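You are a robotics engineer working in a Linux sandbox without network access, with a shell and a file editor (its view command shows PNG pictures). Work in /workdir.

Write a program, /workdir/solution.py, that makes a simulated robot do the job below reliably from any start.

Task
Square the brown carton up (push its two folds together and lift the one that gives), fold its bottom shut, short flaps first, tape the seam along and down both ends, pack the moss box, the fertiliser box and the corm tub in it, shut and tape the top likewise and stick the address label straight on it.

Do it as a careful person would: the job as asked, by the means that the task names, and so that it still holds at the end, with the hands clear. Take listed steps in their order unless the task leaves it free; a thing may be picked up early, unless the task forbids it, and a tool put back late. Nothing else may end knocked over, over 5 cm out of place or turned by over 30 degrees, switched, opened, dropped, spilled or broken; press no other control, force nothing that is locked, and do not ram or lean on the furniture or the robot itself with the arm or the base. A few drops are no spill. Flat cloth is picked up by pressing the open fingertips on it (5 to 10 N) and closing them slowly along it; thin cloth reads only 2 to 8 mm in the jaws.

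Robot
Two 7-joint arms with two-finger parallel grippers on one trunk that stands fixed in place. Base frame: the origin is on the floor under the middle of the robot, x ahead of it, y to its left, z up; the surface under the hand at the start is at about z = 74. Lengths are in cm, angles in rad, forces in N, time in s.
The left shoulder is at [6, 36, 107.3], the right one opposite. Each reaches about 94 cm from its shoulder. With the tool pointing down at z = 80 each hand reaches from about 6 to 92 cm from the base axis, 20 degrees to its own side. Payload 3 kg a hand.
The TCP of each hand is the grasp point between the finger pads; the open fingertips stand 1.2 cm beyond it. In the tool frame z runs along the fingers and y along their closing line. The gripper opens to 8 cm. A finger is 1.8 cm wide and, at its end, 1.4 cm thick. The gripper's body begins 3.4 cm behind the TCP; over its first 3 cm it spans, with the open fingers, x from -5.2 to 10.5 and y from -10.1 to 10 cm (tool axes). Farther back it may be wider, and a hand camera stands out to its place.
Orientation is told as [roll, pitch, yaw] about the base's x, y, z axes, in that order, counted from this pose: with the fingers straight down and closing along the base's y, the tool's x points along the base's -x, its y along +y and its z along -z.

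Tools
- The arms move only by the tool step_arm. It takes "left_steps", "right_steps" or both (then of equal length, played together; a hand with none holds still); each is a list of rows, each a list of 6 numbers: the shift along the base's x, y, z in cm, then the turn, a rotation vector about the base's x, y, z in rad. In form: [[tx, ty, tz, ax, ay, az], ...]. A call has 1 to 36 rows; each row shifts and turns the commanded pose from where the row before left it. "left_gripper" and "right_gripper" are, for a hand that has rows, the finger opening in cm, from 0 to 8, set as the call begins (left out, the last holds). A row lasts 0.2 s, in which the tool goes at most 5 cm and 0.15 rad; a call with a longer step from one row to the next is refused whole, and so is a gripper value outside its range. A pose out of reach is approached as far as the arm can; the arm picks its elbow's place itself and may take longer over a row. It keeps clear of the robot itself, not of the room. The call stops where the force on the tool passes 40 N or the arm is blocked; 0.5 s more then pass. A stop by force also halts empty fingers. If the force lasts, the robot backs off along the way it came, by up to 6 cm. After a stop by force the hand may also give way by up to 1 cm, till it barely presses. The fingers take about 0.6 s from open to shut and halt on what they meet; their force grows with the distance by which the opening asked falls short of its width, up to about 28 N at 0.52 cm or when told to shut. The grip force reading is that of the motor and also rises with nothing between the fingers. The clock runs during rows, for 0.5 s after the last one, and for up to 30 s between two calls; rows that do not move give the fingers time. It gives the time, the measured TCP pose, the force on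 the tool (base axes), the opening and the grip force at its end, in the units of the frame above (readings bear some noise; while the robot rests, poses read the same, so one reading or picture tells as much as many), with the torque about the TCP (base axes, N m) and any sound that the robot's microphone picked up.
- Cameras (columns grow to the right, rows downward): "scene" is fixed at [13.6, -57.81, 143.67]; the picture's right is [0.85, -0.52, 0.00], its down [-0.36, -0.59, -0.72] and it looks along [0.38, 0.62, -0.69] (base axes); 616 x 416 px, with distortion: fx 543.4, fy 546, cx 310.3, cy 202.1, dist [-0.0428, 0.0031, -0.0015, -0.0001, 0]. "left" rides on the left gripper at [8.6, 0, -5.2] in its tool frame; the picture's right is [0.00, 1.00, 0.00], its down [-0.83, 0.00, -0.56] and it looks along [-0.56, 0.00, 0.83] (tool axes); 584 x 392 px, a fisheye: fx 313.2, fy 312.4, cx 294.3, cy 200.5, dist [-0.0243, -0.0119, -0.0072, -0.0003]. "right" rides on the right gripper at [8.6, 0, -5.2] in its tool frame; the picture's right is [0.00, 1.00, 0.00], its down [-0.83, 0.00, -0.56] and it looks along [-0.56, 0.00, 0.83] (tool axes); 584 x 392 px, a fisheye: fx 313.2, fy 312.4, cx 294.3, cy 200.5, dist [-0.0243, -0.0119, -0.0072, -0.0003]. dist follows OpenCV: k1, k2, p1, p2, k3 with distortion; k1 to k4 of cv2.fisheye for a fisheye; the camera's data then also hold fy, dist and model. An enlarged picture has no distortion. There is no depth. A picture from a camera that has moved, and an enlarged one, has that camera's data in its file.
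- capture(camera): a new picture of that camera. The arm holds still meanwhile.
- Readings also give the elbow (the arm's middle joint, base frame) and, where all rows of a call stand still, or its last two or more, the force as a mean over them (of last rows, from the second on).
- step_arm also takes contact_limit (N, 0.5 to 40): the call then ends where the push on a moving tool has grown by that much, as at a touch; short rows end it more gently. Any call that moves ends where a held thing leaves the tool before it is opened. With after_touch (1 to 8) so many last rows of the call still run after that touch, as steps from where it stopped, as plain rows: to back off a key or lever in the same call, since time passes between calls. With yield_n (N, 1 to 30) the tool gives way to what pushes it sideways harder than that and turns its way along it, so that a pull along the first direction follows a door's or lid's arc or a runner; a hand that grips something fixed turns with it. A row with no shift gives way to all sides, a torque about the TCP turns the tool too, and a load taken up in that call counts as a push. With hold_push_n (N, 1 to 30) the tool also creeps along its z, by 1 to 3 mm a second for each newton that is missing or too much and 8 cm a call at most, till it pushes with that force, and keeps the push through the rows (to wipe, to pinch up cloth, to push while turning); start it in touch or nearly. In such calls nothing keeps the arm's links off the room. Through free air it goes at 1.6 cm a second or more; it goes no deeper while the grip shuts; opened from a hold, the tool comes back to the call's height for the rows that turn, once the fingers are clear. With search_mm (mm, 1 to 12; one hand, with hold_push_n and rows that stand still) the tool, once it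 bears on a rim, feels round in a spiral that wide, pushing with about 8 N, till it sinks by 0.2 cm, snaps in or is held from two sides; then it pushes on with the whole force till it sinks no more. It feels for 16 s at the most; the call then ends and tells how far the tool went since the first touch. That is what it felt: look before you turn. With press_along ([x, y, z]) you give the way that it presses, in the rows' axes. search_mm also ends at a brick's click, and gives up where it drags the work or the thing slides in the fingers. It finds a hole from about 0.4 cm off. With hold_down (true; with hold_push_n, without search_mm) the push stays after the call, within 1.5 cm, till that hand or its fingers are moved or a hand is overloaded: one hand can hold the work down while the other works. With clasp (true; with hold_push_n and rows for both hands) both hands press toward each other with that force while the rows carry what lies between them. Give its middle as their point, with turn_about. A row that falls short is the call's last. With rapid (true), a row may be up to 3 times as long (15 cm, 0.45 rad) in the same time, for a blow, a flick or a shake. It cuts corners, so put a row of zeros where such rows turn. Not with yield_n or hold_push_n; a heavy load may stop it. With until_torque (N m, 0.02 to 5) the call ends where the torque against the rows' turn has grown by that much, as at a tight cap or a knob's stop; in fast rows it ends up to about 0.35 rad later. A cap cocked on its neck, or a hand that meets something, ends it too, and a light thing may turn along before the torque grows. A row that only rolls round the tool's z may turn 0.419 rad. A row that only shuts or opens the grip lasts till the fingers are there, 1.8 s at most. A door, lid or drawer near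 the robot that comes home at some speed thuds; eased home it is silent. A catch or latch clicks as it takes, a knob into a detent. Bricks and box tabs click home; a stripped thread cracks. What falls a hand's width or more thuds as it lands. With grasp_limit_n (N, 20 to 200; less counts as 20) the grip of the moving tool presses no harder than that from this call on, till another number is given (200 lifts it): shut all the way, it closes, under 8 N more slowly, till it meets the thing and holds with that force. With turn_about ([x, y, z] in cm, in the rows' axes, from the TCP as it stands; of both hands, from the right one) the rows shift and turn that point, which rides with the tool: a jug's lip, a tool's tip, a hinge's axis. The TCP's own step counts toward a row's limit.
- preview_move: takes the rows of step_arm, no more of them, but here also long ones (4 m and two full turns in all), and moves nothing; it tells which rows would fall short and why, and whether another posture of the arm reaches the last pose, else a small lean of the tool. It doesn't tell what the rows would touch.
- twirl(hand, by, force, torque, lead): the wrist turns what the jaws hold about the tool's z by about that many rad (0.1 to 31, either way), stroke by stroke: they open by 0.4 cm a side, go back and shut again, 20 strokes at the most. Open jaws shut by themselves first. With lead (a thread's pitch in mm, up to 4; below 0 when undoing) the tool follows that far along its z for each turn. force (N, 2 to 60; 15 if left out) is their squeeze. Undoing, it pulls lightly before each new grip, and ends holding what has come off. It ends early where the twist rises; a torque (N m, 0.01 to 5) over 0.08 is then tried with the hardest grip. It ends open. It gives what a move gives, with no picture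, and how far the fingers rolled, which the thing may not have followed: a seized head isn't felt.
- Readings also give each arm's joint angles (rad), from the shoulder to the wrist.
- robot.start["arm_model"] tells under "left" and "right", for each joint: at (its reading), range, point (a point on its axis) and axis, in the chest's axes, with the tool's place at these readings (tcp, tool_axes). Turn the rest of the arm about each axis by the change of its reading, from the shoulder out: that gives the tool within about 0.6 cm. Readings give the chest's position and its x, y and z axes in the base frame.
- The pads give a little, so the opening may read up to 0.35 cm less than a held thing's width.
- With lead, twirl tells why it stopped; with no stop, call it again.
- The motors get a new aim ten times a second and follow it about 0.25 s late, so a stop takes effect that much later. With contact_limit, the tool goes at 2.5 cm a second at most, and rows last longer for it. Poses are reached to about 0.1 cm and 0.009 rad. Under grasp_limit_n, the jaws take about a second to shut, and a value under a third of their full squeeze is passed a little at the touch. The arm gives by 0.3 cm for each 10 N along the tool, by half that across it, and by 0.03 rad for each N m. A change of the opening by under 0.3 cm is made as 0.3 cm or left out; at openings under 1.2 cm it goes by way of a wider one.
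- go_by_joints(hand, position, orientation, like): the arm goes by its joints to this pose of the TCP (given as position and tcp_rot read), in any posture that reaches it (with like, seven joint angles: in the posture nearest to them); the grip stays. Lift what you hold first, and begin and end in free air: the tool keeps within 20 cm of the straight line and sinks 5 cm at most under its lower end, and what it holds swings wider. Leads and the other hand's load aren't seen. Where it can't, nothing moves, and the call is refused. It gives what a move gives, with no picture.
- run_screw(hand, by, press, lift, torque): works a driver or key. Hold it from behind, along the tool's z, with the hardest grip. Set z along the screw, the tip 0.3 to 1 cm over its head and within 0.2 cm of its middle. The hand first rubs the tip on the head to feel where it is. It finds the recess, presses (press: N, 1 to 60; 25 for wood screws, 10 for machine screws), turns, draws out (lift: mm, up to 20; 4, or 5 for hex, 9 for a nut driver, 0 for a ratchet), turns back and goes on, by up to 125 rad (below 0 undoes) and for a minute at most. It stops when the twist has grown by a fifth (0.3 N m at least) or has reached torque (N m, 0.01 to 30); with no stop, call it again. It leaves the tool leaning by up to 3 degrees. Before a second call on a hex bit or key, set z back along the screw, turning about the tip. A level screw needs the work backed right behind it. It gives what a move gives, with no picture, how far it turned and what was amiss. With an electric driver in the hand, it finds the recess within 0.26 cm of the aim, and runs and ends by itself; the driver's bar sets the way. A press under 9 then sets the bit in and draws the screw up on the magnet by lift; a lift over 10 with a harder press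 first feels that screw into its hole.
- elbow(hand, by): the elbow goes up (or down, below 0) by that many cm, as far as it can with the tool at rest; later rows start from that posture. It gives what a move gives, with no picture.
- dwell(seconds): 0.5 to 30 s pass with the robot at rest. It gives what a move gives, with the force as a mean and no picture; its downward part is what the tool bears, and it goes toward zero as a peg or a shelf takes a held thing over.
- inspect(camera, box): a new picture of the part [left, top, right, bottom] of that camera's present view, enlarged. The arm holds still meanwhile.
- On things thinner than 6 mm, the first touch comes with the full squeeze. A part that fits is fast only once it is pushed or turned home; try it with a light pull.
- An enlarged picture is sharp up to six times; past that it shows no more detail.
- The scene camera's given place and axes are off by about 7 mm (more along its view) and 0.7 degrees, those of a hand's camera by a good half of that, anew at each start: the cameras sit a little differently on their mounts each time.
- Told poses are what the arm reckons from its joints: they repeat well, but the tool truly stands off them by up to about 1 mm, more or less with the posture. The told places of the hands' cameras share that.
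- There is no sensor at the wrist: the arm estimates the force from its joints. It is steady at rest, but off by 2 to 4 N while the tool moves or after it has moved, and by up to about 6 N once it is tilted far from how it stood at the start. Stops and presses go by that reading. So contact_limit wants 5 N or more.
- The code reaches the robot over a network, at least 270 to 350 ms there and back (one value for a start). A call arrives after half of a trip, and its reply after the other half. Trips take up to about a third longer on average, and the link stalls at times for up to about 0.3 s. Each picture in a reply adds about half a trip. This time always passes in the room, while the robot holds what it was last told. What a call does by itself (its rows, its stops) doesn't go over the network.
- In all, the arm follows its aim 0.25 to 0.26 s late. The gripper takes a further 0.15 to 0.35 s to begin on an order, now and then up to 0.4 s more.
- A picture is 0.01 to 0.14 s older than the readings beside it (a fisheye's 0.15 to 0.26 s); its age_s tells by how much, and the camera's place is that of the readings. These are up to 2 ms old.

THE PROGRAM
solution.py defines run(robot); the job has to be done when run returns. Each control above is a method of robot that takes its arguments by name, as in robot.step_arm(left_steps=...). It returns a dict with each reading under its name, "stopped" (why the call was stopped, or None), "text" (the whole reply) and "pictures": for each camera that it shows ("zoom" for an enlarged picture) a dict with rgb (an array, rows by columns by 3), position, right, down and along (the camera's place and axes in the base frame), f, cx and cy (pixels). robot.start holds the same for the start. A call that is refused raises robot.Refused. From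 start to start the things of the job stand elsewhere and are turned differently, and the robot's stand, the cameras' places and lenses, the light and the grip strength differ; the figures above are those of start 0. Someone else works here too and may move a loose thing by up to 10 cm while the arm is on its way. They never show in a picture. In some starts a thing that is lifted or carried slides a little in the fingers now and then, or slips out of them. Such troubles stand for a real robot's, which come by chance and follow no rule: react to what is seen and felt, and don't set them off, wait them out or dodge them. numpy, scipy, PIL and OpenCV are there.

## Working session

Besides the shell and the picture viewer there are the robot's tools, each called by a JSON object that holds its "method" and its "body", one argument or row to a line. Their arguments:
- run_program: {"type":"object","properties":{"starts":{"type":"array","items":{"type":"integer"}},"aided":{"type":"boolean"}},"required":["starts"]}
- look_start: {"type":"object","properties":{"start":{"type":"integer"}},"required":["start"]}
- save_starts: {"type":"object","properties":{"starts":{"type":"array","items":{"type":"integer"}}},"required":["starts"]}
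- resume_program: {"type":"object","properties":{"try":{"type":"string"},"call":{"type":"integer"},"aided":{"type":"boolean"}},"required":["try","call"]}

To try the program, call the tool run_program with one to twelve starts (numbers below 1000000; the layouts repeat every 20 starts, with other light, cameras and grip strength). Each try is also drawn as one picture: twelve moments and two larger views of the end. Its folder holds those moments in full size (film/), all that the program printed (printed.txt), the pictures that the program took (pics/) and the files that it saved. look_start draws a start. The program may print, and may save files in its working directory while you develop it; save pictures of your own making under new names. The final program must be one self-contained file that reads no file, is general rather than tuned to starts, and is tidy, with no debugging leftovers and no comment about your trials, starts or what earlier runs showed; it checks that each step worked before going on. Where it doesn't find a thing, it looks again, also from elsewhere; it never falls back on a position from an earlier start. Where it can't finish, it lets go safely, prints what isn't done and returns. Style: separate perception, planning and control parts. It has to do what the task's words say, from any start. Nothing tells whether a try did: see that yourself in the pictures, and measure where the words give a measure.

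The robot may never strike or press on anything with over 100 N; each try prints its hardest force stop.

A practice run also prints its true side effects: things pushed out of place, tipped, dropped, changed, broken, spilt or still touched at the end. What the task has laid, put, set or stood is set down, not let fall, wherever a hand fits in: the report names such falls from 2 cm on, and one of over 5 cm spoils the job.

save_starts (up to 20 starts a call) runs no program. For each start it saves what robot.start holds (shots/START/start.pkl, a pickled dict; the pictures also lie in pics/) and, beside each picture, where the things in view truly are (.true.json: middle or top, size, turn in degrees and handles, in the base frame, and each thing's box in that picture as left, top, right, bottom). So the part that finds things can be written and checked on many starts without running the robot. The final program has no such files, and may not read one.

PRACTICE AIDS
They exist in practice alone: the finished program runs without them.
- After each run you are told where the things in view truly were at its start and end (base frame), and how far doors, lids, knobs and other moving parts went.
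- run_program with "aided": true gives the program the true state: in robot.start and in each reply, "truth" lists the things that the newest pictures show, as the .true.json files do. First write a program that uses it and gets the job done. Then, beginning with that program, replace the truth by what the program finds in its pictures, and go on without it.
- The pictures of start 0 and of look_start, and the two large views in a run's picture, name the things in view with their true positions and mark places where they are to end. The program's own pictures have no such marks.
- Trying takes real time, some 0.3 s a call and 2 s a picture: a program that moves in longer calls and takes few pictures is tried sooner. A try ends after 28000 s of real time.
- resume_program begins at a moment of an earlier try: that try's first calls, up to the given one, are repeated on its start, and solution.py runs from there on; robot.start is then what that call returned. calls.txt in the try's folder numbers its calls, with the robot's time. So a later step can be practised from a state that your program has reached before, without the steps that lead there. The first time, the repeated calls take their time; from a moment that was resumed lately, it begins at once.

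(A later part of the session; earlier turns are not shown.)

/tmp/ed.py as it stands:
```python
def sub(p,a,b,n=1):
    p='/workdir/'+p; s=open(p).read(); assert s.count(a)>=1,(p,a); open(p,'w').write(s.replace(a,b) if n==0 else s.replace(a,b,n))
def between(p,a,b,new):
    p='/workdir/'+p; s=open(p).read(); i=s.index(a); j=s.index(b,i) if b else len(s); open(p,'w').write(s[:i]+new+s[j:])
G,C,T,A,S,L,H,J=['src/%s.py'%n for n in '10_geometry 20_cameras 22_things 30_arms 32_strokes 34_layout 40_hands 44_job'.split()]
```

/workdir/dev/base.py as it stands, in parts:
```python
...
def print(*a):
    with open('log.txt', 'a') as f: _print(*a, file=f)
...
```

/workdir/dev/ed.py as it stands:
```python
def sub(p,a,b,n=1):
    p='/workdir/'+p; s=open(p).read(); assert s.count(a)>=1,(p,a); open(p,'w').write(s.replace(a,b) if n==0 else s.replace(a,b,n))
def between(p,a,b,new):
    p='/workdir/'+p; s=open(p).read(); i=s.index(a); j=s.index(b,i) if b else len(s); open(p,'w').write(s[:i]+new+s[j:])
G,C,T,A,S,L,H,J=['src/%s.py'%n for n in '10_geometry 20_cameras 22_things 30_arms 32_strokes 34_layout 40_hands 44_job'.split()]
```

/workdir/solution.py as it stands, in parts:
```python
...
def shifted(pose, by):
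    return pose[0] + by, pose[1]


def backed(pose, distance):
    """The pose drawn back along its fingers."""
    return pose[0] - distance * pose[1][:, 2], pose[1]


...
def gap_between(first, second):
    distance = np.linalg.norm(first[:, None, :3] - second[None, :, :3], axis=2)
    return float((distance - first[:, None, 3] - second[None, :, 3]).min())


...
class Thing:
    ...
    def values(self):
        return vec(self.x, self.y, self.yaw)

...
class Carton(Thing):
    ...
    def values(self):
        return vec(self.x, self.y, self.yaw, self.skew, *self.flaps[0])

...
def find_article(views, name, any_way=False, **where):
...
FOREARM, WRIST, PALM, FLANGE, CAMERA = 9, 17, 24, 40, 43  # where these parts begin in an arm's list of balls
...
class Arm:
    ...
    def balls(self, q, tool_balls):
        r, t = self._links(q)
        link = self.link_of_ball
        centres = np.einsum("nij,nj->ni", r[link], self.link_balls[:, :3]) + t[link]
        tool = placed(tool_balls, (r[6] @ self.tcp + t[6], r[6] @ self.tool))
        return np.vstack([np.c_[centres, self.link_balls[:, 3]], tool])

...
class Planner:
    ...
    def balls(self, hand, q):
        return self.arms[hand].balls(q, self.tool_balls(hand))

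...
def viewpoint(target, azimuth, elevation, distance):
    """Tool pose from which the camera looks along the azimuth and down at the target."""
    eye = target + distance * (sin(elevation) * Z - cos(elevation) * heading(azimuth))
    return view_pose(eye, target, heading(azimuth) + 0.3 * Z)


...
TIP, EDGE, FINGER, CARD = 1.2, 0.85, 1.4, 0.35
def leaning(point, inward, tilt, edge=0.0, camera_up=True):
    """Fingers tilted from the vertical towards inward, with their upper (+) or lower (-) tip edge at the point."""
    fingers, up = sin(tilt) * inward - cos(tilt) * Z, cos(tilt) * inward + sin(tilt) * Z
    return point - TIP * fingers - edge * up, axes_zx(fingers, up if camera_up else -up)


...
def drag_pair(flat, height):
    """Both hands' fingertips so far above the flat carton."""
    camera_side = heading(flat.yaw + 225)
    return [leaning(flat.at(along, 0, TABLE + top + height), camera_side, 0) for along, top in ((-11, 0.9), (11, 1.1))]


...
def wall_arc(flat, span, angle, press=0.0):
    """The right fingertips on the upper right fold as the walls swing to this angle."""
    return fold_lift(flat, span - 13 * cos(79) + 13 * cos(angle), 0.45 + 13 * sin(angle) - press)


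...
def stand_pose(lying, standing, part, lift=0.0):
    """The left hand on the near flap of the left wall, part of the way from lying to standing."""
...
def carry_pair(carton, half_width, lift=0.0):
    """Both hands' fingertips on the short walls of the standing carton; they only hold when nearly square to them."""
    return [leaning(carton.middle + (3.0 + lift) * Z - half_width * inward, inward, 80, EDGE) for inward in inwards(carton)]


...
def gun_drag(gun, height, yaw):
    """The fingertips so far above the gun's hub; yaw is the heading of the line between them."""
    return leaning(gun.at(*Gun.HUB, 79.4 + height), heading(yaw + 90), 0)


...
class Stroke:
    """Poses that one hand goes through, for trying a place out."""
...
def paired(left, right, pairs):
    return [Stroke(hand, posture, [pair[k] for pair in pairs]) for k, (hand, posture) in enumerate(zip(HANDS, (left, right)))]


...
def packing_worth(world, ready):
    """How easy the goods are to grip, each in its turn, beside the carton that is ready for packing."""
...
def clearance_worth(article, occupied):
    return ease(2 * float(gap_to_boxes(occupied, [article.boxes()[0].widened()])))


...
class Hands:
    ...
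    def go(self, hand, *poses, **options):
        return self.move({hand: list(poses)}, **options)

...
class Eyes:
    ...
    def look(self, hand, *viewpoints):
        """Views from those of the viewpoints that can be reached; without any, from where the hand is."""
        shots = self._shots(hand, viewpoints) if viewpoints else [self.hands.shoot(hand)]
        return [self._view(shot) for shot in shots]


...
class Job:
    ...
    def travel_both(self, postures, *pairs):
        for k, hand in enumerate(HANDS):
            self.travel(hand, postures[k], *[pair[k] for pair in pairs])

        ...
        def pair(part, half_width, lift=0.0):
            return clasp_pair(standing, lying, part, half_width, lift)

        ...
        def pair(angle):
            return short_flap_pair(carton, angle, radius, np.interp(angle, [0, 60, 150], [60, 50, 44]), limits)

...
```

```bash
cd /workdir; grep -n "FINGER\b" src/*; awk 'length>120{print FILENAME":"FNR": "$0}' src/*.py
```

```text
src/32_strokes.py:29:TIP, EDGE, FINGER, CARD = 1.2, 0.85, 1.4, 0.35
src/22_things.py:76:     values, _, guess = max([refine(guess, guess.values(), frames, 1.0, 3) for guess in guesses], key=lambda result: result[1])
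src/30_arms.py:123:                 gap_between(balls[CAMERA:], balls[FOREARM:WRIST + 2]), gap_between(balls[FOREARM + 3:], self.pedestals) - 2]
src/30_arms.py:145:             merit = min(merit, 12 * arm.room(q) - 1, unstretched, self.body_gap(balls, None), around - 1, over_table - 1)
src/30_arms.py:224:         if swing < 12 and track[:, 2].min() > min(track[0, 2], track[-1, 2]) - 3 and (ample or np.abs(goal - start).max() < 0.4):
src/32_strokes.py:111:     return [leaning(carton.middle + (3.0 + lift) * Z - half_width * inward, inward, 80, EDGE) for inward in inwards(carton)]
src/32_strokes.py:183: # The roller's way as (along, height over the top, the gun's lean): up the left wall, along the seam, down the right wall.
src/34_layout.py:19:     return [Stroke(hand, posture, [pair[k] for pair in pairs]) for k, (hand, posture) in enumerate(zip(HANDS, (left, right)))]
src/34_layout.py:31:     tape = [tape_poses(carton, part) for part in (TAPE_START + TAPE_ALONG[:1], TAPE_ALONG[1:] + TAPE_OVER[2::2] + TAPE_DOWN[-1:])]
src/34_layout.py:37:              Stroke("right", "far side", [short_flap_holder(carton, 0)] + [far_flap_pose(carton, a) for a in (-57, 97)])]]
src/34_layout.py:54:             [Stroke("left", "stand up", [backed(stand_pose(lying, upright, 0), 5), stand_pose(lying, upright, 0.25, 2)])]]
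src/34_layout.py:137:         in_way = sum(gaps_at(self.beside_goods, places, article.boxes()) < GOODS_GAP for article in world.goods.values())
src/34_layout.py:193:     groups = [paired("end left", "end right", [carry_pair(stage.thing(*place), width) for width in (12.5, 10)]) for place in places]
src/34_layout.py:353:         worth = packing_worth(state, ready) + sum(clearance_worth(article, occupied) for article in state.goods.values())
src/40_hands.py:162:         shots = {"left": self._shots("left", viewpoints["left"]), "right": self._shots("right", viewpoints["right"][::-1])}
src/44_job.py:90:         for offset, azimuth in ((0 * X, -20), (0 * X, -90), (-8 * X + 8 * Y, 20), (8 * X - 8 * Y, -40), (-10 * X - 10 * Y, 0)):
src/44_job.py:92:             seen = views and find_article(views, last.name, True, near=last.values(), within=25.0, bench=self.world.bench)
src/44_job.py:173:         occupied = np.vstack([*at_places(DRAG_BALLS, track)] + [stage.occupied(place) for stage, place in self.places.items()])
src/44_job.py:192:         self.travel_both(("slide left", "slide right"), drag_pair(track[0], 9), drag_pair(track[0], 0), drag_pair(track[-1], 0))
src/44_job.py:236:         hands.go("left", *[shifted(pairs[-1][0], up * Z - back * flat.along) for back, up in ((1, 1), (5, 20), (14, 25))], step=2)
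src/44_job.py:237:         hands.go("right", *[wall_arc(flat, span, *at) for at in ((90, 0.55), (100, 0.55), (110, 0.3), (120, 0), (128, -0.1))], step=1)
src/44_job.py:240:         hands.go("right", *[shifted(hands.aim["right"], out * flat.along + up * Z) for out, up in ((1, 1), (3, 14))], step=1.5)
src/44_job.py:279:         self.travel_both(("end left", "end right"), carry_pair(carton, 13.5, 9), carry_pair(carton, 10), carry_pair(goal, 10))
src/44_job.py:336:         for half, posture in sorted(((3, "pack, camera left"), (-3, "pack, camera right")), key=lambda way: -way[0] * along):
src/44_job.py:376:         self.travel_both(("end left", "end right"), [shifted(backed(pose, 4), 8 * Z) for pose in pair(start)], pair(start), pair(120))
src/44_job.py:447:         hands.go("right", *[gun_drag(blend(gun, goal, k / 6), depth, turn * k / 6) for k in range(7)], step=0.7, turn=0.05)
src/44_job.py:455:             views = self.eyes.look("right", viewpoint(self.world.gun.at(-3, 0, 77), self.world.gun.yaw + turn, 65, distance))
```

```bash
cd /workdir; cp solution.py /tmp/before.py; cat > /tmp/wrap.py <<'E'
import glob,re
def wrapline(l):
    ind=len(l)-len(l.lstrip())
    if l.lstrip().startswith('#'):
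        i=l.rfind(' up the left'); return [l[:i],'#'+l[i:]]
    # candidate breaks: after a comma or before 'for'/'+'/'or'/'and' inside brackets; prefer the shallowest, then latest
    stack=[];c=[];q=None
    for i,ch in enumerate(l):
        if q:
            if ch==q:q=None
            continue
        if ch in '"\'':q=ch
        elif ch in '([{':stack.append(i+1)
        elif ch in ')]}':stack.pop()
        elif ch==' ' and i<=120:
            col=stack[-1] if stack else None
            if col is None and l.rstrip()[-1] in ')]' and l.count('[')<l.count(']'): col=ind
            if col is None: continue
            if (l[i-1]==',' or l[i+1:i+5]=='for ') and col+len(l)-i-1<=120:
                c.append((len(stack),0 if l[i+1:i+5]=='for ' else 1,-i,col))
    if not c: return None
    d,_,i,col=min(c); i=-i
    return [l[:i],' '*col+l[i+1:]]
for f in sorted(glob.glob('/workdir/src/*.py')):
    out=[]
    for l in open(f).read().splitlines():
        if len(l)>120:
            w=wrapline(l)
            if w is None: print('??',f,l); out.append(l); continue
            print('\n'.join(w)); out+=w
        else: out.append(l)
    open(f,'w').write('\n'.join(out)+'\n')
E
python3 /tmp/wrap.py
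```

```text
    values, _, guess = max([refine(guess, guess.values(), frames, 1.0, 3) for guess in guesses],
                           key=lambda result: result[1])Traceback (most recent call last):
  File "/tmp/wrap.py", line 28, in <module>
    w=wrapline(l)
  File "/tmp/wrap.py", line 14, in wrapline
    elif ch in ')]}':stack.pop()
                     ~~~~~~~~~^^
IndexError: pop from empty list
```

```bash
cd /workdir; sed -n 120,125p src/30_arms.py; sed -n 143,146p src/30_arms.py; sed -n 218,226p src/30_arms.py; sed -n 15,56p src/34_layout.py; sed -n 191,194p src/34_layout.py; sed -n 351,355p src/34_layout.py
```

```text
    def body_gap(self, balls, partner):
        """Spare distance of an arm from itself, the pedestals and the other arm."""
        gaps = [gap_between(balls[PALM:], balls[:FOREARM]) - 1, gap_between(balls[PALM:FLANGE], balls[FOREARM:WRIST]),
                gap_between(balls[CAMERA:], balls[FOREARM:WRIST + 2]), gap_between(balls[FOREARM + 3:], self.pedestals) - 2]
        if partner is not None:
            gaps.append(gap_between(balls, partner) - 2)
            over_table = (balls[:PALM, 2] - balls[:PALM, 3]).min() - TABLE
            unstretched = 8 * (q[3] - STRAIGHT_ELBOW)
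            merit = min(merit, 12 * arm.room(q) - 1, unstretched, self.body_gap(balls, None), around - 1, over_table - 1)
            if partner is not None:
    def legs(self, hand, start, goal, partner):
        """Splits a straight joint move into legs that leave the robot no cause or room for a detour of its own."""
        postures = np.linspace(start, goal, 9)
        track = np.array([self.arms[hand].pose(q)[0] for q in postures])
        swing = np.linalg.norm(track - np.linspace(track[0], track[-1], 9), axis=1).max()
        ample = min(self.body_gap(self.balls(hand, q), partner) for q in postures[1:-1]) > 4
        if swing < 12 and track[:, 2].min() > min(track[0, 2], track[-1, 2]) - 3 and (ample or np.abs(goal - start).max() < 0.4):
            return [goal]
        return self.legs(hand, start, postures[4], partner) + self.legs(hand, postures[4], goal, partner)
        return np.vstack([placed(tool, pose) for pose in self.poses])


def paired(left, right, pairs):
    return [Stroke(hand, posture, [pair[k] for pair in pairs]) for k, (hand, posture) in enumerate(zip(HANDS, (left, right)))]


def squaring_strokes(flat):
    """Groups of strokes; those of one group go on at the same time."""
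    pairs, lying = opening_pairs(flat, 33.0), squared(flat)
    return [paired("flat left", "flat right", [fold_pair(flat, 1, 0.25)] + pairs[4::2]),
            [Stroke("right", "flat right", [wall_arc(flat, 33.0, 135)])],
            [Stroke("left", "stand up", [backed(stand_pose(lying, lying, 0), back) for back in (5, 0)])]]


def closing_strokes(carton):
    tape = [tape_poses(carton, part) for part in (TAPE_START + TAPE_ALONG[:1], TAPE_ALONG[1:] + TAPE_OVER[2::2] + TAPE_DOWN[-1:])]
    return [[Stroke("left", "hold shut", [seam_holder(carton, 0)]), Stroke("right", "tape", tape[0], GUN_BALLS)],
            [Stroke("left", "hold shut", holder_change(carton)), Stroke("right", "tape", tape[0][-1:], GUN_BALLS)],
            [Stroke("left", "hold shut", [end_holder(carton, 0)]), Stroke("right", "tape", tape[1], GUN_BALLS)],
            paired("end left", "end right", [short_flap_pair(carton, *at) for at in ((-25, 3, 60), (120, 3, 46))]),
            [Stroke("left", "near side", [near_flap_pose(carton, angle) for angle in (-60, 0, 94)]),
             Stroke("right", "far side", [short_flap_holder(carton, 0)] + [far_flap_pose(carton, a) for a in (-57, 97)])]]


def standing_stroke(carton, parts):
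    poses = [stand_pose(carton, carton, part) for part in parts]
    return Stroke("left", "stand up", poses + [backed(poses[-1], 4)])


def bottom_strokes(carton):
    pairs = [clasp_pair(carton, carton, part, width) for part, width in ((0, 12), (0, 10), (0.25, 10))]
    return closing_strokes(carton) + [paired("clasp left", "clasp right", pairs), [standing_stroke(carton, (1,))]]


def turning_strokes(lying):
    pairs = [clasp_pair(lying, lying, part, width, 0.3) for part, width in ((0.5, 10), (0.75, 10), (1, 10), (1, 12))]
    upright = replace(lying, stance="upright")
    return [paired("clasp left", "clasp right", pairs),
            [Stroke("left", "stand up", [backed(stand_pose(lying, upright, 0), 5), stand_pose(lying, upright, 0.25, 2)])]]


    if here > there - 0.8:
        return False
    groups = [paired("end left", "end right", [carry_pair(stage.thing(*place), width) for width in (12.5, 10)]) for place in places]
    hands = np.vstack([stroke.balls() for group in groups for stroke in group])
            if spot is not article:
                state, moves = state.having(spot), moves + [spot]
        worth = packing_worth(state, ready) + sum(clearance_worth(article, occupied) for article in state.goods.values())
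        plans.append((worth - len(moves), -len(plans), moves))
        if worth > -4:
```

```bash
cd /workdir; cat > /tmp/fix.py <<'E'
exec(open('/workdir/dev/ed.py').read())
import glob
def brk(line_part, at, indent):
    """break the one line that holds line_part before `at`"""
    hits=0
    for f in glob.glob('/workdir/src/*.py'):
        L=open(f).read().split('\n')
        for i,l in enumerate(L):
            if len(l)>120 and line_part in l:
                k=l.rindex(at)
                col = indent if isinstance(indent,int) else l.index(indent)+len(indent)
                L[i]=l[:k].rstrip()+'\n'+' '*col+l[k:]; hits+=1
        open(f,'w').write('\n'.join(L))
    assert hits==1,(line_part,hits)
brk('gap_between(balls[CAMERA:]','gap_between(balls[FOREARM + 3',16)
brk('merit = min(merit, 12','around - 1','merit = min(')
brk('return [leaning(carton.middle + (3.0','for inward','return [')
brk('return [Stroke(hand, posture','for k, (hand','return [')
brk('tape = [tape_poses','for part','tape = [')
brk('Stroke("right", "far side", [short_flap_holder','[short_flap_holder','Stroke(')
brk('[Stroke("left", "stand up", [backed(stand_pose(lying, upright','[backed','[Stroke(')
brk('in_way = sum(','for article','in_way = sum(')
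brk('groups = [paired("end left"','for place in','groups = [')
brk('shots = {"left": self._shots','"right": self','shots = {')
brk('for offset, azimuth in','(8 * X - 8 * Y','azimuth in (')
brk('seen = views and find_article(views, last.name','bench=','find_article(')
brk('occupied = np.vstack(','+ [stage','np.vstack(')
brk('("slide left", "slide right")','drag_pair(track[0], 9)','travel_both(')
brk('shifted(pairs[-1][0], up','for back, up','"left", *[')
brk('*[wall_arc(flat, span, *at)','for at in','"right", *[')
brk('out * flat.along + up * Z','for out, up','"right", *[')
brk('carry_pair(carton, 13.5, 9), carry_pair(carton, 10)','carry_pair(carton, 13.5','travel_both(')
brk('for half, posture in sorted','key=','sorted(')
brk('for pose in pair(start)]','[shifted','travel_both(')
brk('gun_drag(blend','step=0.7','hands.go(')
brk('views = self.eyes.look("right", viewpoint(self.world.gun','viewpoint(','eyes.look(')
def s2(a,b):
    n=0
    for f in glob.glob('/workdir/src/*.py'):
        s=open(f).read(); n+=s.count(a); open(f,'w').write(s.replace(a,b))
    assert n==1,(a,n)
s2("        if swing < 12 and track[:, 2].min() > min(track[0, 2], track[-1, 2]) - 3 and (ample or np.abs(goal - start).max() < 0.4):",
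   "        sag = min(track[0, 2], track[-1, 2]) - track[:, 2].min()\n        if swing < 12 and sag < 3 and (ample or np.abs(goal - start).max() < 0.4):")
s2("the gun's lean): up the left wall, along the seam, down the right wall.","the gun's lean): up the left wall, along, down the right.")
s2("        worth = packing_worth(state, ready) + sum(clearance_worth(article, occupied) for article in state.goods.values())",
   "        worth = packing_worth(state, ready)\n        worth += sum(clearance_worth(article, occupied) for article in state.goods.values())")
s2("TIP, EDGE, FINGER, CARD = 1.2, 0.85, 1.4, 0.35","TIP, EDGE, CARD = 1.2, 0.85, 0.35")
E
python3 /tmp/fix.py; awk 'length>120{print FILENAME":"FNR": "$0}' src/*.py; ./build final; python3 - <<'E'
import ast,difflib
a=ast.unparse(ast.parse(open('/tmp/before.py').read())).splitlines(); b=ast.unparse(ast.parse(open('/workdir/solution.py').read())).splitlines()
print('\n'.join(l for l in difflib.unified_diff(a,b,n=0,lineterm='') if not l.startswith('@@')))
E
cp -r src bak/src_096; cp solution.py bak/final_096.py; cat sm
```

```text
smoke ok
--- 
+++ 
-        if swing < 12 and track[:, 2].min() > min(track[0, 2], track[-1, 2]) - 3 and (ample or np.abs(goal - start).max() < 0.4):
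+        sag = min(track[0, 2], track[-1, 2]) - track[:, 2].min()
+        if swing < 12 and sag < 3 and (ample or np.abs(goal - start).max() < 0.4):
-TIP, EDGE, FINGER, CARD = (1.2, 0.85, 1.4, 0.35)
+TIP, EDGE, CARD = (1.2, 0.85, 0.35)
-        worth = packing_worth(state, ready) + sum((clearance_worth(article, occupied) for article in state.goods.values()))
+        worth = packing_worth(state, ready)
+        worth += sum((clearance_worth(article, occupied) for article in state.goods.values()))
#!/bin/bash
# ./sm run... : summary
for r in "$@"; do for d in /workdir/runs/$r*; do echo "== $(basename $d) none:$(grep -c 'FIT.*None v' $d/log.txt) $(grep 'TAPE' $d/log.txt | sed 's/  TAPE down//; s/ \[\]/;/; s/ off//' | tr '\n' ' ')"; grep -E "TROUBLE|CRASH|PRINT|Error" $d/log.txt | sed 's/PRINT Trouble while trying to/T:/; s/a move was stopped: stopped//; s/PRINT //' | cut -c1-${W:-110} | uniq -c | cut -c7-; done; done
```

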